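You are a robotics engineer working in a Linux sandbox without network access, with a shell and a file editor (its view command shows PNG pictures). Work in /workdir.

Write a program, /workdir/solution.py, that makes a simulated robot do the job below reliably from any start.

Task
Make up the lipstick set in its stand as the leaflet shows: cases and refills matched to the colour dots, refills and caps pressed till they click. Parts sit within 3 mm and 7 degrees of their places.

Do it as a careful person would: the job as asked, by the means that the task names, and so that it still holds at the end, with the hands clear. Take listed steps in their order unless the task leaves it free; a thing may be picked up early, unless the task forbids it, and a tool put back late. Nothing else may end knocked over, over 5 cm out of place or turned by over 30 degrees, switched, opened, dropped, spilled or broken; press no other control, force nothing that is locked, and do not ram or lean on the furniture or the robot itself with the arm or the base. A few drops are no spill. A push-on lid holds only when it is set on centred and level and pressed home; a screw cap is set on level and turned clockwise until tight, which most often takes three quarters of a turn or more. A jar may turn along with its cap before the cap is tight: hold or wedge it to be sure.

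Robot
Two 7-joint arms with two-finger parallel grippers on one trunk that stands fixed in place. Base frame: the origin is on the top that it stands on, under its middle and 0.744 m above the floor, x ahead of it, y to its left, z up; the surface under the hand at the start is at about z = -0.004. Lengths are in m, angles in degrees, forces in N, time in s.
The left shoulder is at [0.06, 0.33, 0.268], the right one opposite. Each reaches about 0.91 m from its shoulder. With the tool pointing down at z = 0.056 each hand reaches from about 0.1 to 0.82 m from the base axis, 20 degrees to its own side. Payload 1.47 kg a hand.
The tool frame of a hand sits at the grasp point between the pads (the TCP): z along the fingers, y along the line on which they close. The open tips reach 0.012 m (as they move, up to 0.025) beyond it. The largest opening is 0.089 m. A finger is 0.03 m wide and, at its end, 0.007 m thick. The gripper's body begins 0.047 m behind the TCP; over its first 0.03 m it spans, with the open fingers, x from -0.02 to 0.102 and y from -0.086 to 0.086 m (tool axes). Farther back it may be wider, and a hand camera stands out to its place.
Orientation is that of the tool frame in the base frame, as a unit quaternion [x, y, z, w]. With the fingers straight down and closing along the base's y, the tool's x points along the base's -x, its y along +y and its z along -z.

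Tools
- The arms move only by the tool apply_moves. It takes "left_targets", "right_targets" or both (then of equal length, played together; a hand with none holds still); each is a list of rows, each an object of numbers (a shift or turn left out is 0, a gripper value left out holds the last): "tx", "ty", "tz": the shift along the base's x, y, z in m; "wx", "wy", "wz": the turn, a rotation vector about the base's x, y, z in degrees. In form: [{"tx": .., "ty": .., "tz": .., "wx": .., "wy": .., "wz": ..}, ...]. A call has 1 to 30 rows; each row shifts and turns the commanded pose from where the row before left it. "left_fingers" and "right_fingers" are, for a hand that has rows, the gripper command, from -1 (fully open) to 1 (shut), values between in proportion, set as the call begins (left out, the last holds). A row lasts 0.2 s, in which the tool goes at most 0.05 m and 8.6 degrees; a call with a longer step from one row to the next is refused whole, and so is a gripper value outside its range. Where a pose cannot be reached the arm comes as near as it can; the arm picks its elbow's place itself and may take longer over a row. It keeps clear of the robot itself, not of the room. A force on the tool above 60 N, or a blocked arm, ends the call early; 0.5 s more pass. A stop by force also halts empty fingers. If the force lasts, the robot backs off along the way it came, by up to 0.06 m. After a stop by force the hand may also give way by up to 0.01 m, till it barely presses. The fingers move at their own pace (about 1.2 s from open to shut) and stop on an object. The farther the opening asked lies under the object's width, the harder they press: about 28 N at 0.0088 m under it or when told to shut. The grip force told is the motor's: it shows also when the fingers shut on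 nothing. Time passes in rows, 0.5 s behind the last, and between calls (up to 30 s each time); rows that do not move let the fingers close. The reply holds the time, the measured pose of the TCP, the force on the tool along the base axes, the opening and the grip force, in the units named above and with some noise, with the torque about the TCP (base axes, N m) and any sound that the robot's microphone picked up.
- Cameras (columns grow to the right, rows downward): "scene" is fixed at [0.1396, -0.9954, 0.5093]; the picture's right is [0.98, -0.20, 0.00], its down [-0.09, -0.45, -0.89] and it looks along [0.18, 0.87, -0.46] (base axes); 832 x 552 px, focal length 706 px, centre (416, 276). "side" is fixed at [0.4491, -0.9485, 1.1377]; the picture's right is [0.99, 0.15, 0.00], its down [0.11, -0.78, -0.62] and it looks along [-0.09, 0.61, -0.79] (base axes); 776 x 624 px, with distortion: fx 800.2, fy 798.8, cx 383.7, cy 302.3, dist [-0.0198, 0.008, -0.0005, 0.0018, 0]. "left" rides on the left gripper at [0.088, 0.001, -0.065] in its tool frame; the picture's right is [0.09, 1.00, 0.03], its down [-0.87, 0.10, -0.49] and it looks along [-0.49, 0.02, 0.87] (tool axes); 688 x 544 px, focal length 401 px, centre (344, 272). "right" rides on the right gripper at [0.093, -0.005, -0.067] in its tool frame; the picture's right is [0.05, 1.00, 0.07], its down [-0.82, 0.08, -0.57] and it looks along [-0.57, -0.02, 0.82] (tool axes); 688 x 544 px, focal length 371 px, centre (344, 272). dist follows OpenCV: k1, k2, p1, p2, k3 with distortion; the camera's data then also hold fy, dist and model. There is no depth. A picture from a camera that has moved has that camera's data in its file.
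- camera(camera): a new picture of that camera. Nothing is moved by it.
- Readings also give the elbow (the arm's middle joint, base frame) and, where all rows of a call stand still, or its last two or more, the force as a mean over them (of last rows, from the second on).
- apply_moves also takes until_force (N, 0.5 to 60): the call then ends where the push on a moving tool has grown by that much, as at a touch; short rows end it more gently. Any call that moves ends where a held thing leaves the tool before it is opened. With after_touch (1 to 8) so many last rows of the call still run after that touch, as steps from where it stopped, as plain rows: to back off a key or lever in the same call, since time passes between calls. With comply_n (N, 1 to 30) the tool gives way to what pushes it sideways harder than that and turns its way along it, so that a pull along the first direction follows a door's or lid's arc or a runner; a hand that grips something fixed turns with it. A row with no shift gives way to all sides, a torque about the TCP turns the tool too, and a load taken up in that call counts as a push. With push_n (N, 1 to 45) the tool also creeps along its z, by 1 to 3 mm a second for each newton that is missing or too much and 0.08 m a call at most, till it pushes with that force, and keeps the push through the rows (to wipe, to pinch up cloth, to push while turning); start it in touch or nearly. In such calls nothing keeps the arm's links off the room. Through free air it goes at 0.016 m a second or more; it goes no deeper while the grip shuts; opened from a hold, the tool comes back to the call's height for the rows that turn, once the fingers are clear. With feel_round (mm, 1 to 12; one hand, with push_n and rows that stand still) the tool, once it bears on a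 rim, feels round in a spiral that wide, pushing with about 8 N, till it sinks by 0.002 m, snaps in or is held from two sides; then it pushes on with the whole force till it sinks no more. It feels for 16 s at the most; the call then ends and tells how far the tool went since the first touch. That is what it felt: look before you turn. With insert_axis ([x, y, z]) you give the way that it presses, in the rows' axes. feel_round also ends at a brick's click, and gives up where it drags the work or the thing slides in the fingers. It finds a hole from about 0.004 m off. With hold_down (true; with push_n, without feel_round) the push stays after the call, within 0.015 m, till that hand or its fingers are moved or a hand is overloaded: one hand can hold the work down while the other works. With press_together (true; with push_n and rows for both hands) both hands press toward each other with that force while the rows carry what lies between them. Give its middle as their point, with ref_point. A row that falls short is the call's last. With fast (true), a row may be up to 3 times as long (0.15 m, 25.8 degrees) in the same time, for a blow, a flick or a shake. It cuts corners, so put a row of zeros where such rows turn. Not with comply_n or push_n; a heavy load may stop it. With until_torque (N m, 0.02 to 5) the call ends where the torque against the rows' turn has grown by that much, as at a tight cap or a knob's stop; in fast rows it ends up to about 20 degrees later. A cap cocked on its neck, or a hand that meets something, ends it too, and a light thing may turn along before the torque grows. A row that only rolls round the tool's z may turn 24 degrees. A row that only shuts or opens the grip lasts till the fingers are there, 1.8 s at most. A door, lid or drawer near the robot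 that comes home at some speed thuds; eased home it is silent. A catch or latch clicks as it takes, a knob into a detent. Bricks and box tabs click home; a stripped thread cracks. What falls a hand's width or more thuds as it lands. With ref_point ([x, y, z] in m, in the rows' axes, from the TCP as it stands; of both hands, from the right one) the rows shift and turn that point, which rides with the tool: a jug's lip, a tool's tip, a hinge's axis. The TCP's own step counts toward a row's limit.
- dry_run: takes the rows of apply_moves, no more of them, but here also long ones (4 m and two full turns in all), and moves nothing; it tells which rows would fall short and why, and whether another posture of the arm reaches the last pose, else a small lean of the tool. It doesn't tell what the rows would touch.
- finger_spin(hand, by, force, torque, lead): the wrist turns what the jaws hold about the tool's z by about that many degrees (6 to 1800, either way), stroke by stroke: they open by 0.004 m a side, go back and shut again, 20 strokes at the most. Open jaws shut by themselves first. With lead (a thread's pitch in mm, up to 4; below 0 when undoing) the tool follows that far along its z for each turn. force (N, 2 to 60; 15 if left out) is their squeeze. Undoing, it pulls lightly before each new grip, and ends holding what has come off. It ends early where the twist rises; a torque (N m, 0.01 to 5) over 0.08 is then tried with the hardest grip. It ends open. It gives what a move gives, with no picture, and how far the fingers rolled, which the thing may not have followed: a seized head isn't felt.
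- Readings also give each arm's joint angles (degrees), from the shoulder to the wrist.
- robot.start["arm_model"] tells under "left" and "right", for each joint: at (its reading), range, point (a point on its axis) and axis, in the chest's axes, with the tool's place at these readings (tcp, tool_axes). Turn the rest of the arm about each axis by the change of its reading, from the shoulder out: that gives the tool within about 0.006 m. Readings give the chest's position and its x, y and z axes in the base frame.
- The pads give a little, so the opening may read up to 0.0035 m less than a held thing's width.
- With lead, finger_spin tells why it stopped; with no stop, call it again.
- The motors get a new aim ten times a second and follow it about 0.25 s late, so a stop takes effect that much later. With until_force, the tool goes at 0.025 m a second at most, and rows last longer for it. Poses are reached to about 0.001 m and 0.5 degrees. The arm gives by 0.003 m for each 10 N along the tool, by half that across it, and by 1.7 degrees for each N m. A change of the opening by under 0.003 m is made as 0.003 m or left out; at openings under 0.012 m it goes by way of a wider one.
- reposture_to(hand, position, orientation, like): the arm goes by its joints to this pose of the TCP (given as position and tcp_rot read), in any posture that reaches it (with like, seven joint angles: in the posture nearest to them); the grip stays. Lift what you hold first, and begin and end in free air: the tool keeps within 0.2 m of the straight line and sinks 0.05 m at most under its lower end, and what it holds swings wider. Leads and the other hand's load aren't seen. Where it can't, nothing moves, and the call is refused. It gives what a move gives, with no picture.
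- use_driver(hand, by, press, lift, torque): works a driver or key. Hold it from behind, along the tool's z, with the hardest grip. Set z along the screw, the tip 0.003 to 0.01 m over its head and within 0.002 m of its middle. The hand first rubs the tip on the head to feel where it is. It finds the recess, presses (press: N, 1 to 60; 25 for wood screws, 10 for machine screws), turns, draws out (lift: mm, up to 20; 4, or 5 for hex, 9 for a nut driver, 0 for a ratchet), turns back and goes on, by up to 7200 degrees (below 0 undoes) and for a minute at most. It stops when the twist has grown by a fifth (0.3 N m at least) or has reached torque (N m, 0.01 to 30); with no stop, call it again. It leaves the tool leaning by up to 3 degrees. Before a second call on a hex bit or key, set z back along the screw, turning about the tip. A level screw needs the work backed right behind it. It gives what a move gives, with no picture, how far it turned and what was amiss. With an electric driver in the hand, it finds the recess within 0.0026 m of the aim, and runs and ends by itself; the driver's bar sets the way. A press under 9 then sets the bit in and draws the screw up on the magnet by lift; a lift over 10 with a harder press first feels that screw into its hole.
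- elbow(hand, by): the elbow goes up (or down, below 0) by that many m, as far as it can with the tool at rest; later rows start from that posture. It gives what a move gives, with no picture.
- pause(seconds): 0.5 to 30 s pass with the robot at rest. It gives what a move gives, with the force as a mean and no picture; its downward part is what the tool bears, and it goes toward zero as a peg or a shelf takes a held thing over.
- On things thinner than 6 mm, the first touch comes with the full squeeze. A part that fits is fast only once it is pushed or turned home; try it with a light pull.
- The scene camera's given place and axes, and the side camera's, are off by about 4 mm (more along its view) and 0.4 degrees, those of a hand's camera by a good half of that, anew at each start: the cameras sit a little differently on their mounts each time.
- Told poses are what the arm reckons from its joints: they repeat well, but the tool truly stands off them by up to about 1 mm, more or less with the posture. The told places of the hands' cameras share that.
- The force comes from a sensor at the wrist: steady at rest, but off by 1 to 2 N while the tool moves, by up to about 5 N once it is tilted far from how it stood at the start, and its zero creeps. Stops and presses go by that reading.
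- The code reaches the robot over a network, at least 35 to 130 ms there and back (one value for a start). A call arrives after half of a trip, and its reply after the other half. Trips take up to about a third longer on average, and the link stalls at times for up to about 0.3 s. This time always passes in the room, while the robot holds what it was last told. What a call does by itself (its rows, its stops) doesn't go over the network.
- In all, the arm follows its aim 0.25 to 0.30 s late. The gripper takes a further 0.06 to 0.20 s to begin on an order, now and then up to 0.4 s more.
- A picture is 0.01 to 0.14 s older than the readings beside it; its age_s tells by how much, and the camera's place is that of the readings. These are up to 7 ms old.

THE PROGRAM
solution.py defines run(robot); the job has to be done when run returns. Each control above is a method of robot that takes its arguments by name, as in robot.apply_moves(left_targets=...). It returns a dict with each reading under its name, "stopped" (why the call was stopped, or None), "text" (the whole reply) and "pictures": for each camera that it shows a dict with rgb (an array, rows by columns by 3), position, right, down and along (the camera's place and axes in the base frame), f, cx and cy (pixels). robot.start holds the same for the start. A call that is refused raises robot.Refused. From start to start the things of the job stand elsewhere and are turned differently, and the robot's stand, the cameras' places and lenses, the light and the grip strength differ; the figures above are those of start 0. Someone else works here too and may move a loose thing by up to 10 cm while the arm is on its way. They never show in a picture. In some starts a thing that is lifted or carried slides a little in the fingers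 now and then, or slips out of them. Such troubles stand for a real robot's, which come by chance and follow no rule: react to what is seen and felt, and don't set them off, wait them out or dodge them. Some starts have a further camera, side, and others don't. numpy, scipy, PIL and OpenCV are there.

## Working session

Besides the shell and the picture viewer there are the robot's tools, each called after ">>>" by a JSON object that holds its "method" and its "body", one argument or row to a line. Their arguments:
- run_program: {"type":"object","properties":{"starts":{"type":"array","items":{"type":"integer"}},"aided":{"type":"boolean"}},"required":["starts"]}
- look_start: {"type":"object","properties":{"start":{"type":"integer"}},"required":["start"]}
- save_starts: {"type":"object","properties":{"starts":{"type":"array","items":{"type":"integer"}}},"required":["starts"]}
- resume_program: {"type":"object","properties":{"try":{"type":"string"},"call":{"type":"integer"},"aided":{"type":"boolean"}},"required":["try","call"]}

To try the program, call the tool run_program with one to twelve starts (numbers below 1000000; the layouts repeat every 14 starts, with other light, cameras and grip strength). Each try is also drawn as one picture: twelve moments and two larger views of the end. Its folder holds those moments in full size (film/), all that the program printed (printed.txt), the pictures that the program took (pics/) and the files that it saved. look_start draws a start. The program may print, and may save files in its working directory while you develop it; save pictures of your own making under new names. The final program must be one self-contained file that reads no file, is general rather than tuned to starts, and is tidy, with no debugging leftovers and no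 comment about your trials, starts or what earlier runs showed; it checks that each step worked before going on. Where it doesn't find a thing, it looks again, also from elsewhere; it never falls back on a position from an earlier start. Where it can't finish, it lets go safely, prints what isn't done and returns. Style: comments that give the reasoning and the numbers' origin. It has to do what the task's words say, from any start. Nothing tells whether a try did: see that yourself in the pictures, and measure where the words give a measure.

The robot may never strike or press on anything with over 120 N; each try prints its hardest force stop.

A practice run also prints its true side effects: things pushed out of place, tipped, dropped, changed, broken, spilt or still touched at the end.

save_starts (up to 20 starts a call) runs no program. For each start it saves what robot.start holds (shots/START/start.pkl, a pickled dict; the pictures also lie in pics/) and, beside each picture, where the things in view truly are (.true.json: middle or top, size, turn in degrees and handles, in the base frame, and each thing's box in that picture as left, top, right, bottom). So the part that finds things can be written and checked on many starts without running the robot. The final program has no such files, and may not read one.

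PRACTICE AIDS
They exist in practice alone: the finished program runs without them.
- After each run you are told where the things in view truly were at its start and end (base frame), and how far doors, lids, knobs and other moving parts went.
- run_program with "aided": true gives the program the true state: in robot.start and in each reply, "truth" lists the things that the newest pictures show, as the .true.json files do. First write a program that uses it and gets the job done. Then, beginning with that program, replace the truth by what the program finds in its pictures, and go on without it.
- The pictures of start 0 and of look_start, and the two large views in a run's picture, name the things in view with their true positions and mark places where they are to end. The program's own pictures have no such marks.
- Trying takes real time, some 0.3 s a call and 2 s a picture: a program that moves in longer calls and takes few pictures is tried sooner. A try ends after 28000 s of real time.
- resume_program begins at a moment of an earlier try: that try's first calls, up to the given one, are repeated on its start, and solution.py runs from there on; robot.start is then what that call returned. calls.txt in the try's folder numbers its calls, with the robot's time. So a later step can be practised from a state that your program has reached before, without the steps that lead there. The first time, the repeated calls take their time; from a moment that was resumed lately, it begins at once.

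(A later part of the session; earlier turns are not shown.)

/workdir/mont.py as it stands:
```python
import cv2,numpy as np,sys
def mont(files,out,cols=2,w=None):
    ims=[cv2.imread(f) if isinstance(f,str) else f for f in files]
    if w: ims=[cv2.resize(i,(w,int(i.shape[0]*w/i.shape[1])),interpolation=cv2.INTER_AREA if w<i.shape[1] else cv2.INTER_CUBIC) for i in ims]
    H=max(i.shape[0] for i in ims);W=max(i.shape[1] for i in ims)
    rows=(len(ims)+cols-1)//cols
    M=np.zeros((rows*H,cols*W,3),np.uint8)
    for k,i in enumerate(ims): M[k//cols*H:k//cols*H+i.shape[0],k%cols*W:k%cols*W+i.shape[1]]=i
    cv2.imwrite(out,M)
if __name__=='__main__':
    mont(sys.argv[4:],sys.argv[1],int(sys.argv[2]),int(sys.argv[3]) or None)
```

```bash
cd /workdir && cat src/d_arm.py src/g_eyes.py
```

```text
# --------------------------------------------------------------------------- the arms

TOUCH = 4.                          # N; twice the force reading's error on the move
OUT_OF_BOUNDS = 'no clear posture'  # dry_run's words for a pose that cannot be had in any way


class Slipped(Setback):
    """The fingers no longer hold their part."""

    def __init__(self, arm):
        super().__init__(f'the {arm.load.kind.name} slipped out of the {arm.hand} hand')
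        self.arm, self.part = arm, arm.carried


class Stopped(Setback):
    """A move ended early where no touch was expected."""


class Refused(Setback):
    """The robot would not make a move; nothing has moved."""


class Arm:
    """One arm: its readings and its moves. Both arms share one dict of readings."""

    def __init__(self, robot, hand, readings, room):
        self.robot, self.hand, self.readings, self.room = robot, hand, readings, room
        self.other = None
        self.load = None                    # the part in the fingers, in the tool frame
        self.clicked = False                # whether a catch was heard to take since this was cleared
        shot = readings['pictures'][hand]   # the camera's pose and its error, in the tool frame too
        self.camera_place = (shot['position'] - self.p) @ self.R
        self.camera_axes = np.array([shot['right'], shot['down'], shot['along']]) @ self.R
        self.camera_error = find_camera_error(Picture(shot), self.p, self.R, self.opening)
        self.camera_white = np.zeros(2)     # shared with its pictures, and set once the stand is seen

    def _reading(self, name):
        return np.asarray(self.readings[f'{self.hand}_{name}'], float)

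    q = property(lambda self: self._reading('joint angles') * DEG)
    p = property(lambda self: self._reading('position'))
    R = property(lambda self: Rotation.from_quat(self._reading('tcp_rot')).as_matrix())
    force = property(lambda self: self._reading('contact_force'))
    opening = property(lambda self: float(self._reading('grip_width')))
    carried = property(lambda self: self.load.moved(self.p, self.R))

    def spheres(self, q=None, guard=LINK_GUARD):
        """The arm as it stands, or all that it fills in the given postures."""
        tool = np.vstack([hand_spheres(self.opening), self.load.spheres() if self.load else NO_SPHERES])
        pose = (self.p, self.R) if q is None else tool_pose(self.hand, q)
        return np.concatenate([link_spheres(self.hand, self.q if q is None else q, guard),
                               placed(tool, *pose)], -2).reshape(-1, 4)

    def call(self, control, **arguments):
        """Run a control of the robot and tell whether it ended at a touch that was asked for."""
        try:
            self.readings.update(getattr(self.robot, control)(**arguments))
        except self.robot.Refused as refusal:
            raise Refused(f'{control} was refused: {refusal}') from refusal
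        self.clicked |= bool(re.search('heard:.*(snap|click)', self.readings['text']))
        for arm in (self, self.other):
            gone = re.search(f'{arm.hand} hand.*left the tool', self.readings['stopped'] or '')
            if arm.load and (gone or arm.opening < .4 * arm.load.width):
                slip, arm.load = Slipped(arm), None
                raise slip
        if self.readings['stopped'] and 'until_force' not in arguments:
            self.room.caution += .01 * (control == 'reposture_to')
            raise Stopped(f'the {self.hand} arm met something: {self.readings["stopped"]}')
        return bool(self.readings['stopped'])

    def rows(self, shift, swing=(0, 0, 0), step=.025):
        """Equal rows for a straight move; a call takes 30, each of 8.6 degrees at most."""
        count = int(np.clip(np.ceil(max(length(shift) / step, length(swing) / (6 * DEG))), 1, 27))
        row = np.r_[shift, np.divide(swing, DEG)] / count
        return [dict(zip(('tx', 'ty', 'tz', 'wx', 'wy', 'wz'), row.tolist()))] * count

    def play(self, rows, **options):
        return self.call('apply_moves', **{f'{self.hand}_targets': rows}, **options)

    def shift(self, shift, swing=(0, 0, 0), step=.025, **options):
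        return self.play(self.rows(shift, swing, step), **options)

    def move(self, p, R, step=.025, **options):
        return self.shift(p - self.p, rotation_between(self.R, R), step, **options)

    def dry_run(self, p, R):
        rows = self.rows(p - self.p, rotation_between(self.R, R))
        return self.robot.dry_run(**{f'{self.hand}_targets': rows})['text']

    def approach(self, p, R):
        """A straight move that ends at any touch; tells whether it arrived.

        It halts halfway, so that the rest can make up for the joints' friction.
        """
        halfway = p + min(.02, length(self.p - p) / 2) * unit(self.p - p)
        return not (self.move(halfway, R, step=.005, until_force=TOUCH + 1)
                    or self.move(p, R, step=.003, until_force=TOUCH))

    def touch_down(self, lowest):
        """Go straight down till the tool bears on something, at most to this height."""
        self.shift((lowest - self.p[2]) * Z, step=.002, until_force=TOUCH)
        self.unload()

    @contextmanager
    def reaching(self, out=Z):
        """Whatever happens on a reach into a tight place, the tool comes straight out again."""
        def back_out():
            way = (entry - self.p) @ out
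            if way > .003:
                self.shift(way * out, step=.012)

        entry = self.p
        try:
            yield
        finally:
            try:
                back_out()
            finally:
                back_out()      # a slip cuts the first move short

    def unload(self):
        """Rise till the tool no longer presses down."""
        if self.force[2] > 2:
            self.shift((self.force[2] - 1) * give(self.hand, self.q)[2] * Z)

    def set_opening(self, opening):
        if abs(opening - self.opening) > .002:
            command = float(np.clip(1 - 2 * opening / FULL_OPENING, -1, 1))
            self.play([{}, {}], **{f'{self.hand}_fingers': command})

    def grip(self, part):
        """Shut the fingers on a part; the opening tells whether it is between them."""
        opening = self.opening
        self.set_opening(0)
        if abs(self.opening - part.width) > .003:
            self.set_opening(opening)
            raise Setback(f'the fingers missed the {part.kind.name}')
        held = part.seen_from(self.p, self.R)
        axis = unit(held.axis * [1, 0, 1])
        self.load = replace(held, foot=held.middle * [1, 0, 1] - axis * held.height / 2, axis=axis)

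    def release(self, opening):
        self.load = None
        self.set_opening(opening)

    def rock(self, angle):
        """Tilt the open fingers to either side, which peels a clinging pad off a part that stands fast."""
        step = angle / 2 * unit(np.cross(self.R[:, 1], Z))
        with suppress(Stopped):
            self.play([self.rows(np.zeros(3), sign * step)[0] for sign in (1, 1, -1, -1, -1, -1, 1, 1)])

    def check_rid_of(self, load):
        """Shut the fingers to feel whether a part has clung to a pad and come along; then it is held again."""
        self.set_opening(0)
        if self.opening > .4 * load.width:
            self.load = load
            raise Setback(f'the {load.kind.name} clings to the {self.hand} hand')

    def swing_to(self, q):
        """A straight joint move, halved as often as it takes. Tells whether the arm took this posture."""
        line = np.linspace(self.q, q, 9)
        points, facings = tool_pose(self.hand, line)
        # reposture_to lets the tool stray by 0.2 m and sink by 0.05 m; half of that is used.
        if (length(points - np.linspace(points[0], points[-1], 9)).max() > .1
                or points[[0, -1], 2].min() - points[:, 2].min() > .025):
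            return self.swing_to(line[4]) and self.swing_to(q)
        try:
            self.call('reposture_to', hand=self.hand, position=points[-1].tolist(), like=(q / DEG).tolist(),
                      orientation=Rotation.from_matrix(facings[-1]).as_quat().tolist())
        except Refused:
            if np.abs(q - self.q).max() > 12 * DEG:
                return self.swing_to(line[4]) and self.swing_to(q)
            self.move(points[-1], facings[-1])
        return length(link_spheres(self.hand, q) - link_spheres(self.hand, self.q)).max() < .04

    def travel(self, goal):
        """Go to a posture by a free route; plan anew where the arm has left it."""
        for _ in range(4):
            space = Space(self.room, self.hand, self.opening, self.other.spheres(), self.load)
            if all(self.swing_to(q) for q in space.route(self.q, goal)):
                return
        raise Setback(f'the {self.hand} arm does not take the posture asked')

    def give_way(self, spheres, gap=.025):
        """Draw back, by the least move, till the arm is well clear of these spheres."""
        def distance(posture=None):
            return gaps_to(self.spheres(posture)[(ARM_LINKS < 2).sum():], spheres).min()

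        if distance() > gap:
            return
        space = Space(self.room, self.hand, self.opening, self.other.spheres(), self.load)
        q = self.q + RANDOM.normal(size=(6000, 7)) * RANDOM.uniform(.1, 1, (6000, 1)) * [1, .7, .4, .7, .4, .5, .3]
        q = q[(joint_room(q) > 5 * DEG) & plain(self.hand, q) & (tool_pose(self.hand, q)[0][:, 2] > .15)]
        q = q[np.argsort(length((q - self.q) * LEVERS) + .1 * q[:, 2] ** 2)]
        for share in (1, .5, .1):
            need = share * ROOMY
            need[WALLS_AND_LEAFLET] = .03
            for batch in np.array_split(q, 20):
                for posture in batch[(space.gaps(batch) > need).all(1)]:
                    if distance(posture) > share * (3 * gap + LINK_GUARD) - LINK_GUARD:
                        self.travel(posture)
                        return

    def enter(self, ways, keep_free=NO_SPHERES, other_stays=False):
        """Go to the beginning of the first of these ways that the robot can take, and give that way."""
        failed, barred, trouble = [], set(), Setback(f'no free pose for the {self.hand} arm')
        for way in ways:
            if id(way.poses) in barred or any(length((way.postures[0] - q) * LEVERS) < .15 for q in failed):
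                continue
            # Near its own body the robot is warier than the model. Once it has said no, it is asked beforehand.
            if barred and OUT_OF_BOUNDS in self.dry_run(*way.poses[-1]):
                barred.add(id(way.poses))
                continue
            try:
                if not other_stays:
                    # With each failure, the other arm clears more of the way there.
                    arrival = np.linspace(way.postures[0], .9 * self.q + .1 * way.postures[0], 4)[:2 + len(failed)]
                    self.other.give_way(np.vstack([keep_free, self.spheres(np.vstack([arrival, way.postures[-1]]))]))
                    if gaps_to(self.spheres(way.postures, guard=0), self.other.spheres()).min() < 0:
                        raise Setback(f'the {self.other.hand} arm cannot make room')
                self.travel(way.postures[0])
                if len(way.poses) == 1 or 'fall short' not in (verdict := self.dry_run(*way.poses[-1])):
                    return way
                if OUT_OF_BOUNDS in verdict and not barred:
                    barred.add(id(way.poses))
                    continue
            except Slipped:
                raise
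            except Setback as setback:
                trouble = setback
            failed.append(way.postures[0])
            if len(failed) == 4:
                break
        raise trouble


# --------------------------------------------------------------------------- looking

class Eyes:
    """Takes pictures with the hand cameras and keeps the room up to date with them."""

    def __init__(self, robot, arms, room):
        self.robot, self.arms, self.room = robot, arms, room

    def carried(self):
        return [arm.carried for arm in self.arms if arm.load]

    def masked(self, picture):
        picture.hide_spheres(np.vstack([MAST_SPHERES, FLANGES]))
        for arm in self.arms:
            tool = hand_spheres(arm.opening)
            picture.hide_spheres(link_spheres(arm.hand, arm.q))
            picture.hide_spheres(placed(tool[tool[:, 3] > .005], arm.p, arm.R))
            for side in (1, -1):
                pad = arm.p + pad_corners(arm.opening) * [1, side, 1] @ arm.R.T
                picture.hide(pad, length(pad - picture.origin).min())
        if self.room.easel:
            picture.hide(self.room.easel.corners(low=.1), self.room.easel.distance(picture.origin))
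        return picture

    def picture(self, arm):
        shot = self.robot.camera(camera=arm.hand)['pictures'][arm.hand]
        return self.masked(Picture(shot, arm.R @ arm.camera_error, arm.camera_white))

    def find_room(self):
        pictures = [self.masked(Picture(self.robot.start['pictures'][name])) for name in ('scene',) + HANDS]
        self.room.easel = find_easel(pictures)
        for picture in pictures:
            picture.hide(self.room.easel.corners(.02))
        self.room.table = find_table(pictures, self.room.easel)

    def views(self, arm, point, distance, slants, bearings=range(0, 360, 45), other_stays=False):
        """Ways to aim a camera at a point, with nothing of the robot or the leaflet between."""
        options = []
        for slant, bearing, roll in grid(slants, bearings, range(0, 360, 45)) * DEG:
            if slant or not bearing:
                toward = -np.cos(slant) * Z + np.sin(slant) * heading(bearing)
                R = frame(toward, heading(roll + bearing + .01)) @ arm.camera_axes
                R = frame(R[:, 2], R[:, 1])
                p = point - distance * toward - R @ arm.camera_place
                options.append((1 + R[2, 2] + .7 * slant + .1 * RANDOM.random(), [(p, R)]))
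        space = Space(self.room, arm.hand, arm.opening, arm.other.spheres() if other_stays else NO_SPHERES, arm.load)
        for way in space.ways(arm.q, options):
            (p, R), = way.poses
            camera = p + R @ arm.camera_place
            sight = beads(point + .03 * unit(camera - point), camera, .012)
            robot = np.vstack([space.robot, link_spheres(arm.hand, way.postures[0], LINK_GUARD)])
            if (gaps_to(sight, robot).min() > -LINK_GUARD and gaps_to(sight, MAST_SPHERES).min() > 0
                    and self.room.easel.distance(sight[:, :3]).min() > 0
                    and space.gaps(way.postures)[:, WALLS_AND_LEAFLET].min() > .02):
                yield way

    def picture_from(self, arm, ways, **options):
        try:
            arm.enter(ways, **options)
        except Slipped:
            raise
        except Setback:
            return None
        return self.picture(arm)

    def look_at(self, point, distance, slants=(0, 25), arms=None):
        """A picture of a point from about that distance, by whichever camera gets there best, if any."""
        choices = [(arm, list(itertools.islice(self.views(arm, point, distance, slants), 60)))
                   for arm in arms or self.arms]
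        arm, ways = min(choices, key=lambda choice: choice[1][0].cost if choice[1] else np.inf)
        picture = self.picture_from(arm, ways, keep_free=beads(point, point + distance * Z, distance / 3))
        return picture and picture.without(self.carried())

    def survey(self, around, count=16, slants=(0, 25)):
        """Pictures of ever more of the table, working outward from a point."""
        room, step = self.room, .02
        xs, ys = np.arange(-.04, .8, step), np.arange(-.9, .9, step)
        cells = grid(xs, ys, [room.level + .01]).reshape(len(xs), len(ys), 3)
        reach = np.min([length((cells - SHOULDER * m)[..., :2]) for m in MIRROR.values()], 0)
        unseen = ((room.table.inset(cells) > .03) & (room.easel.inset(cells) < .01) & (reach > .06) & (reach < .7)
                  & (length(cells) > .06)) / (1 + (length(cells - around) / .4) ** 2)
        fresh = np.ones(unseen.shape)
        for _ in range(count):
            gain = ndimage.gaussian_filter(unseen, .1 / step, mode='constant') * fresh * (unseen > 0)
            aim = cells[np.unravel_index(np.argmax(gain), gain.shape)]
            fresh[length(cells - aim) < .06] *= .1
            # From 0.34 m a pixel is about 1 mm, and the fingers stay over the brush.
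            picture = self.look_at(aim, .34, slants)
            if picture:
                steep = unit(picture.origin - cells)[..., 2] > np.cos(42 * DEG)
                seen = ndimage.binary_erosion(picture.shows(cells), border_value=1)
                unseen[seen & steep] *= .12
                yield picture

    def find_whole(self, face, picture, pictures):
        """A block, if the picture shows it. One that shows only in part gets pictures of its own."""
        room = self.room
        for _ in range(3):
            block = picture and face.find(picture, room.level, room.scale, room.seated * (face is STAND_FACE))
            if not block or room.stand and room.stand.inset(block.foot) > -.015:
                return None
            if face.agreement(picture, block)[1] > .75:
                return block
            if picture := self.look_at(block.foot, .34):
                pictures.append(picture)
        return None

    def find_blocks(self, around):
        """Search for the stand and the holder, whichever is not known, and give the pictures taken."""
        room, pictures, tried = self.room, [], 0
        for picture in self.survey(around):
            pictures.append(picture)
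            if not room.stand:
                room.stand = self.find_whole(STAND_FACE, picture, pictures)
                if room.stand and room.colours is None:
                    pictures += self.measure_stand(pictures[-1])
            while room.stand and not room.holder and tried < len(pictures):
                room.holder, tried = self.find_whole(HOLDER_FACE, pictures[tried], pictures), tried + 1
            if room.stand and (room.holder or len(pictures) > 14):
                for block in filter(None, (room.stand, room.holder)):
                    block.foot[2] = room.level
                return pictures
        raise Setback('the stand is nowhere to be seen')

    def measure_stand(self, first):
        """Close looks from both hands tell the stand's size from its distance, and the colours."""
        room = self.room
        views = [[self.look_at(room.stand.to_world([x, 0, STAND_SIZE[2]]), .2, arms=[arm]) for x in (-.06, .06)]
                 for arm in self.arms]
        pictures = [picture for pair in views for picture in pair if picture]
        room.stand = STAND_FACE.fit(pictures + [first], room.stand, doubt=.008, free_scale=True)
        room.stand = STAND_FACE.fit(pictures or [first], room.stand, free_scale=len(pictures) > 1)
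        room.scale, room.table.foot[2] = room.stand.scale, room.stand.foot[2]
        for arm in self.arms:
            own = [picture for picture in pictures + [first] if picture.white is arm.camera_white]
            if own:
                arm.camera_white[:] = stand_white(own, room.stand)
        room.colours = dot_colours(pictures + [first], room.stand)
        return pictures

    def check_blocks(self, picture):
        """Follow small shifts of the stand and the holder; forget one that is gone from its place."""
        room = self.room
        for name, face, seated in (('stand', STAND_FACE, room.seated), ('holder', HOLDER_FACE, ())):
            block = getattr(room, name)
            if not block or unit(picture.origin - block.foot)[2] < .6:
                continue
            there, in_view = face.agreement(picture, block, seated)
            if in_view > .3 and there < .6:
                block = face.fit([picture], block)
                found = face.agreement(picture, block, seated)[0] > .65 and abs(block.foot[2] - room.level) < .012
                block.foot[2] = room.level
                if not found:
                    setattr(room, name, None)
                    self.find_blocks(block.foot)
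                    raise Setback(f'the {name} has been moved')
                if in_view > .6:
                    setattr(room, name, block)

    def stand_in(self, picture):
        """The stand just as this picture has it, or None if too little of it shows."""
        room = self.room
        picture = picture.without(room.parts() + self.carried())
        stand = STAND_FACE.fit([picture], room.stand, doubt=.002)
        there, in_view = STAND_FACE.agreement(picture, stand)
        return stand if there > .6 and in_view > .2 and abs(stand.foot[2] - room.level) < .005 else None

    def locate_stand(self, picture):
        self.check_blocks(picture)
        stand = self.stand_in(picture)
        if not stand:
            self.scan(self.look_at(self.room.stand.foot, .3))
            raise Setback('the stand could not be made out from over its socket')
        self.room.stand = replace(stand, foot=np.r_[stand.foot[:2], self.room.level])
        return stand

    def take_aim(self, arm, socket):
        """Measure a held part against the stand below it, and give the stand as this hand sees it.

        The hand's own camera cannot tell how far off the part is, so the other looks across.
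        Both see the stand, which takes the errors of the cameras' places out.
        """
        bearings = np.arctan2(arm.R[1, 1], arm.R[0, 1]) / DEG + np.array([0, 25, -25, 50, -50])
        views = self.views(arm.other, arm.carried.foot - .02 * Z, .25, (45, 60), np.r_[bearings, bearings + 180],
                           other_stays=True)
        across = self.picture_from(arm.other, views, other_stays=True)
        pictures = [self.picture(arm)]
        stand = self.locate_stand(pictures[0])
        if across and (same := self.stand_in(across)):
            across.origin += stand.over_socket(socket) - same.over_socket(socket)
            pictures.append(across)
        arm.load = fit_held(pictures, arm.load, arm.p, arm.R)
        return stand

    def case_at_home(self, arm, socket):
        """Whether a case's colour gives way to its gold at the height where it should, within 3 mm."""
        picture = self.picture(arm)
        case = (self.stand_in(picture) or self.room.stand).home(CASE, socket)
        lifts = np.arange(-.002, .016, .0005)
        below, above = np.array([[complex(*side_tints(picture, case, edge + low, edge + high).sum(0))
                                  for edge in CASE.zones[0][0] + lifts]
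                                 for low, high in ((-.003, -.0005), (.0005, .002))])
        steps = np.angle(above * below.conj())
        # The colour nearest to gold is orange, some 25 degrees of hue from it.
        return steps.max() > 12 * DEG and lifts[steps.argmax()] < .0032

    def scan(self, picture, witness=None):
        """Bring the room up to date with a picture, and give the loose parts that it shows well."""
        if not picture:
            return []
        self.check_blocks(picture)
        return Surfaces(picture, self.room).update(witness and Surfaces(witness, self.room))

    def confirm(self, part, slants=(25, 40)):
        """Look at a part, from a second side if need be, and forget it if it isn't there."""
        # On the slant a standing cap looks just like a lying one; from above it doesn't.
        witness = None if part.sure else self.look_at(part.middle, .26, (0, 15))
        for arms in (None, self.arms[:1], self.arms[1:]):
            if part not in self.room.loose or part in self.scan(self.look_at(part.middle, .26, slants, arms), witness):
                return
        self.room.loose = [other for other in self.room.loose if other is not part]

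    def gather(self, kind, count, around):
        """Look till just so many loose parts of a kind are known, and their colours; give them."""
        def known():
            return sorted((part for part in self.room.loose if part.kind is kind), key=lambda part: part.odd)

        def is_doubtful(part):
            # Seen from less than 36 degrees off its axis, a case looks too much like the table.
            colourless = kind in (CASE, REFILL) and all(slant < 36 * DEG for slant, _ in part.tints)
            return part not in checked and (len(known()) > count or not part.sure or colourless)

        pictures, checked = itertools.chain(self.survey(around), self.survey(around, 8, (30, 42))), []
        while True:
            if len(known()) < count and (picture := next(pictures, None)):
                self.scan(picture)
            elif len(checked) < 12 and (doubtful := list(filter(is_doubtful, known()))):
                checked.append(doubtful[-1])
                self.confirm(doubtful[-1], (42, 52))
            else:
                return known()
```

```bash
cd /workdir && cat src/h_grasps.py; cat runs/049_start125/printed.txt | head -50; ls runs/049_start125/pics | tail -30; cat vf.py; cat dev_run.py; cat res.py
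```

```text
# --------------------------------------------------------------------------- tool poses

WORK_AREA = np.array([.28, 0, 0])   # between the arms, where both reach well
LIFT = .065     # a straight lift this long clears everything on the table but the brush


def upright(part):
    return abs(part.axis[2]) > .7


def by_head(load):
    """Whether a part's foot points out of the fingers, so that it can be put in from above."""
    return load.axis[2] < -.8


def grasps(part, lean, height, across=None, skew=0.):
    """Options to take a loose part at this height over its foot.

    The tool leans in the plane of its pads. 'across' is where on the fingertips' edge the
    part is taken, from the middle toward the lower corner. A lying part may be taken
    askew: the shutting fingers swing it into line.
    """
    tips = part.at(height)
    if upright(part):
        yaws = np.arange(0, 360, 15) * DEG
        # So near the lower corner that this dips by 2.5 mm only and will clear the stand.
        usual = PAD_HALF_WIDTH - .0025 / max(np.sin(abs(lean)), .0025 / PAD_HALF_WIDTH)
    else:
        yaws = np.arctan2(part.axis[1], part.axis[0]) + skew + np.array([0, np.pi])
        # The tips reach well past the axis, but stay 3 mm over the table.
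        tips = tips - Z * min(part.width / 2 - .003, .006)
        usual = PAD_HALF_WIDTH * (lean != 0)
    across = (usual if across is None else across) * (-1 if lean < 0 else 1)
    options = []
    slope = swing_onto(Z, part.axis if part.axis[2] > .7 else Z)
    for R in slope @ turn(2, yaws) @ TOOL_DOWN @ turn(1, lean):
        p = tips + R @ [across, 0, -tip_reach(part.width)]
        back = slope @ Z if part.kind is BRUSH else -R[:, 2]
        options.append(((abs(lean) + 2 * abs(skew)) / (25 * DEG), [(p + LIFT * back, R), (p, R)]))
    return options


def ready_grasps(part):
    """Grasps from which a part can go straight in, or straight to the other hand."""
    if part.axis[2] > .7:
        return [option for lean in np.array([0, 15, -15, 30, -30]) * DEG
                for option in grasps(part, lean, part.kind.hold * part.scale)]
    return grasps(part, 0, .013 * upright(part))


def makeshift_grasps(part):
    """Grasps good enough to get a part out of a tight place."""
    leans = np.array([0, 10, 20, 30, 45, 60, -10, -20, -30]) * DEG
    if upright(part):
        return [option for lean in leans for across in (None, -.008)
                for option in grasps(part, lean, part.kind.hold * part.scale, across)]
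    return [(cost + abs(share - .5), poses) for lean in leans for skew in np.array([0, 15, -15, 30, -30]) * DEG
            for share in ((.2, .5, .8) if lean else (0, .5, 1))
            for cost, poses in grasps(part, lean, share * part.firm, skew=skew)]


def pose_for(load, foot, axis, across):
    """The tool pose that brings a held part there, with the fingers closing along 'across'."""
    R = frame(axis, across) @ frame(load.axis, Y).T
    return foot - R @ load.foot, R


def from_above(pose, height=LIFT):
    return [(pose[0] + height * Z, pose[1]), pose]


def held_by_head(part, hold=None):
    """A part in the tool frame, lined up with the fingers, whose tips end at this height over its foot."""
    return replace(part, foot=Z * (tip_reach(part.width) + (hold or part.kind.hold * part.scale)), axis=-Z)


def insertions(stand, load, socket):
    """Options to put a held part in; best with the camera over the dots, where nothing hides them."""
    foot, height = stand.home(load.kind, socket).foot, max(LIFT, load.height - .005)
    return [(.25 * (1 + np.sin(yaw)) + .5 * (abs(np.sin(yaw)) < .45),
             from_above(pose_for(load, foot, Z, -heading(stand.yaw + yaw + 90 * DEG)), height))
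            for yaw in np.arange(0, 360, 15) * DEG]


def with_detour(options, shift):
    """The same options, after a dip to a point that is so far from their end."""
    aside = shift * [1, 1, 0]
    return [(cost, [(at, R) for at in (over, over + aside, p + shift, over + aside, over, p)])
            for cost, ((over, R), (p, _)) in options]


def open_spots(room, spots, near):
    """The spots with their costs, the best first: on bare table and not far from a point."""
    costs = 25 * np.maximum(.08 - room.openness(spots), 0) + 3 * length((spots - near)[:, :2])
    return [(costs[i], spots[i]) for i in np.argsort(costs)]


def offerings(room, load, hand):
    """Options to hold a part out between the arms, its head toward the other hand."""
    spots = open_spots(room, grid(np.arange(.2, .42, .05), np.arange(-.16, .2, .07), [room.level]), WORK_AREA)
    options, stances = [], grid((.11, .16, .24), (70, 90, 110), (25, 45, 60))
    for (cost, spot), (z, bearing, rise) in itertools.product(spots[:5] + spots[5::6], stances):
        axis = MIRROR[OTHER[hand]] * (turn(2, -bearing * DEG) @ turn(1, -rise * DEG) @ X)
        for across in (np.cross(Z, axis), np.cross(axis, Z)):
            p, R = pose_for(load, spot + z * Z, axis, across)
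            # Best with both tools pointing downward alike, and low, where a part has not far to fall.
            if R[2, 2] < .05:
                options.append((cost + 2 * abs(R[2, 2] + axis[2]) + 8 * z, [(p, R)]))
    return options


def receptions(part, giver_R):
    """Options to take a part by its head; best across the fingers that hold it, so each pair lines it up one way."""
    options = []
    for angle in np.array([90, -90, 60, -60, 120, -120, 0, 180]) * DEG:
        across = Rotation.from_rotvec(angle * part.axis).apply(giver_R[:, 1])
        p, R = pose_for(held_by_head(part), part.foot, part.axis, across)
        options.append((2 * np.cos(angle) ** 2, [(p + (part.height - part.kind.hold + .02) * part.axis, R), (p, R)]))
    return options


def at_rest(part, level):
    """The part standing or lying squarely on the table, below where it is."""
    axis = Z * np.sign(part.axis[2]) if upright(part) else unit(part.axis * [1, 1, 0])
    middle = np.r_[part.middle[:2], level + (part.height if upright(part) else part.width) / 2]
    return replace(part, foot=middle - axis * part.height / 2, axis=axis)


def resting_places(room, load, p, R):
    """Options to put a held part down in the open near p, with the tool leaning as in R."""
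    part = at_rest(load.moved(p, R), room.level)
    spots = grid(np.arange(.2, .45, .025), np.arange(-.4, .41, .025), [part.middle[2]])
    return [(cost, from_above((spot - spin @ R @ load.middle, spin @ R)))
            for cost, spot in open_spots(room, spots, (2 * WORK_AREA + part.middle) / 3)[:30:2]
            for spin in turn(2, np.arange(0, 360, 45) * DEG)]


def strokes(room, part):
    """Options to roll a lying part into the open under the edge of the shut fingertips.

    The part goes half as far as the tips, so these have to start that far behind its top.
    The poses are 10 mm over it, and the rest of the way down is felt.
    """
    sides = np.cross([Z, -Z], part.axis)
    side = sides[np.argmax(room.openness(part.middle + .02 * sides, but=part))]
    top, options = part.at(.45 * part.firm) + (part.width / 2 + tip_reach(0) + .01) * Z, []
    for roll, across in itertools.product((.02, .012, .007, .004, .002), (part.axis, -part.axis)):
        start, R = top + (PAD_HALF_WIDTH - .002 - roll) * side, frame(-Z, across)
        options.append((-200 * roll, from_above((start, R)) + [(start + 2 * roll * side, R)]))
    return options


Setback: the fingers missed the case.
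Setback: no free pose for the left arm.
Setback: no free pose for the left arm.
Setback: no free pose for the left arm.
Setback: the refill slipped out of the left hand.
Setback: the refill slipped out of the right hand.
Setback: the cap slipped out of the right hand.
Setback: no free pose for the right arm.
Setback: no free pose for the right arm.
Setback: no free pose for the right arm.
Setback: no free pose for the right arm.
Setback: no free pose for the right arm.
Setback: no free pose for the right arm.
Setback: no free pose for the right arm.
Setback: no free pose for the right arm.
Setback: no free pose for the right arm.
Setback: no free pose for the right arm.
Setback: no free pose for the right arm.
Setback: no free pose for the right arm.
Setback: no free pose for the right arm.
Setback: no free pose for the right arm.
Setback: no free pose for the right arm.
Setback: no free pose for the right arm.
Setback: no free pose for the right arm.
Setback: no free pose for the right arm.
Setback: no free pose for the right arm.
Setback: no free pose for the right arm.
The job is given up: no free pose for the right arm.
Not done: cap in place 4, brush in place 5.
680_left.json
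680_left.png
682_left.json
682_left.png
689_right.json
689_right.png
703_right.json
703_right.png
707_right.json
707_right.png
721_right.json
721_right.png
725_right.json
725_right.png
738_right.json
738_right.png
742_right.json
742_right.png
756_right.json
756_right.png
760_right.json
760_right.png
773_right.json
773_right.png
777_right.json
777_right.png
790_right.json
790_right.png
794_right.json
794_right.png
# view pictures of a final (unlogged) run by call number: vf.py RUN cols width crop(x0,y0,x1,y1|-) n...
import sys,glob,cv2
from mont import mont
run=sys.argv[1]; cams=[int(l.split()[0]) for l in open(f'runs/{run}/calls.txt') if 'camera' in l and l[0].isdigit()]
files=[f for f in sorted(glob.glob(f'runs/{run}/pics/*.png'),key=lambda f:int(f.split('/')[-1].split('_')[0])) if '/000_' not in f]; assert len(files)==len(cams),(len(files),len(cams))
ims=[]
for n in map(int,sys.argv[5:]):
    f=files[cams.index(n)]; im=cv2.imread(f)
    if sys.argv[4]!='-': a,b,c,d=map(int,sys.argv[4].split(',')); im=im[b:d,a:c].copy()
    cv2.putText(im,f'{n} {f.split("_")[-1][0]}',(6,22),0,.7,(0,255,255),2); ims.append(im)
mont(ims,'o.png',int(sys.argv[2]),int(sys.argv[3]))
def _trace(cls,name,fmt):
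    f=getattr(cls,name)
    def g(self,*a,**k):
        old=SPY.tag; SPY.tag=name; n0=SPY.n; t=_time.process_time(); r='EXC'
        try:
            r=f(self,*a,**k); return r
        finally:
            SPY.tag=old
            try: m=fmt(self,r,*a)
            except Exception as e: m='?'
            if m is not None and SPY.n>n0: print(f'[{n0+1}-{SPY.n}] {name} {m} {_time.process_time()-t:.0f}s',file=SPY.txt)
    g.__name__=name; setattr(cls,name,g)
def _truth_err(P):
    T=[t for t in SPY.last_truth if P.kind.name in t['name'] and 'holder' not in t['name']]
    if T:
        t=min(T,key=lambda t:length(P.middle-t['centre'])); return P.middle-t['centre'],t['tilt']-np.degrees(np.arccos(abs(P.axis[2])))
    return np.full(3,np.nan),np.nan
_fit_held=fit_held
def fit_held(pictures,load,p,R):
    out=_fit_held(pictures,load,p,R); e,t=_truth_err(out.moved(p,R))
    print('  held',load.kind.name,len(pictures),'change',((out.foot-load.foot)*1000).round(1),np.degrees(np.cross(load.axis,out.axis)[1]).round(1),'err(tool)',(e@R*1000).round(1),round(t,1),file=SPY.txt)
    SPY.note('origins',[q.origin for q in pictures]); SPY.note('held',(load.kind.name,load.scale,load.foot,load.axis,out.foot,out.axis,p,R,len(pictures))); return out
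RESUME=None
_run=run
PATIENCE=10
def run(robot):
    global SPY
    SPY=robot=Spy(robot); t0=_time.process_time()
    if not hasattr(Job,'_t'):
        Job._t=1
        _trace(Job,'take',lambda s,r,P:f'{P.kind.name} {P.middle} {getattr(r,"hand",r)}')
        _trace(Job,'sink',lambda s,r,a,p,R:f'{r} dz {(a.p[2]-p[2])*1000:.1f} aside {((a.p-p)@R*1000)[:2].round(1)}')
        for n in('hand_over','put_down','insert','press_home','draw_off','retrieve','roll_free'):
            if hasattr(Job,n): _trace(Job,n,lambda s,r,a,*x:f'{getattr(a,"hand","")} {r}')
        _trace(Eyes,'gather',lambda s,r,k,*x:f'{k.name} {[p.middle[:2].round(3).tolist()+p.tint.round(2).tolist() for p in r]}')
        _trace(Eyes,'find_blocks',lambda s,r,*x:f'{s.room.stand.foot} {s.room.stand.yaw/DEG:.1f} {s.room.scale:.3f} {s.room.colours.round(2).tolist()}')
        def loud(f):
            def g(*a):
                try: return f(*a)
                except Setback: raise
                except Exception: print(''.join(l for l in traceback.format_exc().splitlines(True) if '^^' not in l)[-500:]); raise
            return g
        Job.persist=loud(Job.persist); Eyes.find_room=loud(Eyes.find_room)
        for n in('step',):
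            def wrap(f,n=n):
                def g(self,*a):
                    SPY.note('state',dump_state(self)); print('STATE',SPY.n,n,file=SPY.txt); return f(self,*a)
                return g
            setattr(Job,n,wrap(getattr(Job,n)))
    try:
        if RESUME:
            SPY.n=RESUME[0]; job=_Un(io.BytesIO(RESUME[1])).load(); job.arms[0].readings.update(robot.start)
            globals().get('resumed',Job.work)(job)
            job.leave(); job.report()
        else: _run(robot)
    except Exception: traceback.print_exc(file=__import__('sys').stdout)
    print('end','cpu',round(_time.process_time()-t0),'calls',robot.n)
import io
class _Pk(pickle.Pickler):
    def persistent_id(s,o):
        if o is SPY: return 'SPY'
        if isinstance(o,Kind): return o.name.upper()
        if isinstance(o,type) and o.__module__==Job.__module__ and globals().get(o.__name__) is o: return o.__name__
class _Un(pickle.Unpickler):
    def persistent_load(s,n): return globals().get(n)
def dump_state(job):
    r=job.room; B=lambda b:b and (b.foot,b.yaw,b.size)
    job.arms[0].readings.pop('pictures',None); job.arms[0].readings.pop('truth',None); f=io.BytesIO(); _Pk(f).dump(job)
    return dict(job=f.getvalue(),blocks=[B(b) for b in(r.table,r.easel,r.stand,r.holder)],scale=r.scale,colours=r.colours,loose=[(p.kind.name,p.foot,p.axis,p.tints) for p in r.loose],
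                seated=[(k.name,i) for k,i in r.seated],cams=[(a.camera_place,a.camera_axes,a.camera_error,a.camera_white) for a in job.arms])

_print=print
def print(*a,**k):
    if 'file' not in k and 'SPY' in globals(): a=(SPY.n,)+a; _print(*a,file=SPY.txt)
    _print(*a,**k)
import sys,os
from lg import *
log=load(sys.argv[1]); n=int(sys.argv[2])
e=[e for e in log if e['name']=='state' and e['n']==n][0]
open('dev_res.py','w').write('RESUME=%r\n'%((n,e['kw']['job']),))
os.system('python build.py dev_log.py dev_run.py dev_res.py '+' '.join(sys.argv[3:]))
```

```bash
cd /workdir && sed -n '560,665p' runs/049_start125/calls.txt | cut -c1-170; ls runs/049_start125 runs/049_start125/film; python vf.py 049_start125 3 620 - 616 618 620 626 640 644
```

```text
560 990.0 s camera
561 991.3 s apply_moves
562 992.9 s apply_moves
563 994.8 s apply_moves
564 996.4 s apply_moves
565 997.8 s apply_moves
566 999.2 s apply_moves
567 1002.2 s reposture_to
568 1003.7 s reposture_to
569 1003.7 s dry_run
570 1005.3 s reposture_to
571 1005.4 s camera
572 1005.5 s camera
573 1007.1 s apply_moves
574 1009.7 s apply_moves
575 1011.7 s apply_moves
576 1013.6 s apply_moves
577 1015.7 s apply_moves
578 1016.7 s apply_moves
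579 1018.5 s apply_moves
580 1020.5 s apply_moves
581 1023.0 s apply_moves
582 1024.4 s apply_moves
583 1026.2 s apply_moves
584 1027.9 s apply_moves
585 1029.8 s reposture_to
586 1029.9 s dry_run
587 1030.0 s camera
588 1032.4 s apply_moves
589 1034.4 s apply_moves
590 1036.0 s apply_moves
591 1037.0 s apply_moves
592 1038.0 s apply_moves
593 1039.0 s apply_moves
594 1040.0 s apply_moves
595 1041.0 s apply_moves
596 1042.0 s apply_moves
597 1043.0 s apply_moves
598 1044.4 s apply_moves
599 1046.1 s apply_moves
600 1047.8 s apply_moves
601 1049.4 s reposture_to
602 1053.2 s reposture_to
603 1053.2 s dry_run
604 1053.3 s camera
605 1054.5 s apply_moves
606 1057.0 s apply_moves
607 1059.0 s apply_moves
608 1060.6 s apply_moves
609 1062.4 s apply_moves
610 1066.7 s reposture_to
611 1068.0 s reposture_to
612 1070.5 s reposture_to
613 1072.7 s reposture_to
614 1075.3 s reposture_to
615 1080.2 s reposture_to
616 1080.3 s camera
617 1083.9 s reposture_to
618 1084.0 s camera
619 1088.0 s reposture_to
620 1088.1 s camera
621 1092.5 s apply_moves
622 1094.9 s reposture_to
623 1096.2 s reposture_to
624 1097.9 s reposture_to
625 1098.0 s dry_run
626 1098.1 s camera
627 1100.3 s apply_moves
628 1102.7 s apply_moves
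629 1104.7 s apply_moves
630 1106.2 s apply_moves
631 1108.0 s apply_moves
632 1112.1 s reposture_to
633 1113.4 s reposture_to
634 1113.6 s dry_run
635 1116.3 s apply_moves
636 1118.3 s apply_moves
637 1119.7 s apply_moves
638 1122.3 s apply_moves
639 1126.1 s reposture_to
640 1126.2 s camera
641 1131.0 s apply_moves
642 1132.5 s reposture_to
643 1132.5 s dry_run
644 1132.6 s camera
645 1135.1 s apply_moves
646 1137.5 s apply_moves
647 1139.6 s apply_moves
648 1141.2 s apply_moves
649 1143.0 s apply_moves
650 1144.7 s reposture_to
651 1144.8 s dry_run
652 1147.3 s apply_moves
653 1149.3 s apply_moves
654 1150.7 s apply_moves
655 1152.5 s apply_moves
656 1154.4 s reposture_to
657 1154.5 s camera
658 1159.0 s apply_moves
659 1161.2 s reposture_to
660 1161.3 s dry_run
661 1161.4 s camera
662 1164.7 s apply_moves
663 1167.3 s apply_moves
664 1169.3 s apply_moves
665 1170.9 s apply_moves
runs/049_start125:
calls.txt
film
film.png
pics
printed.txt
solution.py

runs/049_start125/film:
00_0s.png
01_53s.png
02_105s.png
03_148s.png
04_210s.png
05_303s.png
06_467s.png
07_645s.png
08_795s.png
09_931s.png
10_1151s.png
11_1296s.png
```

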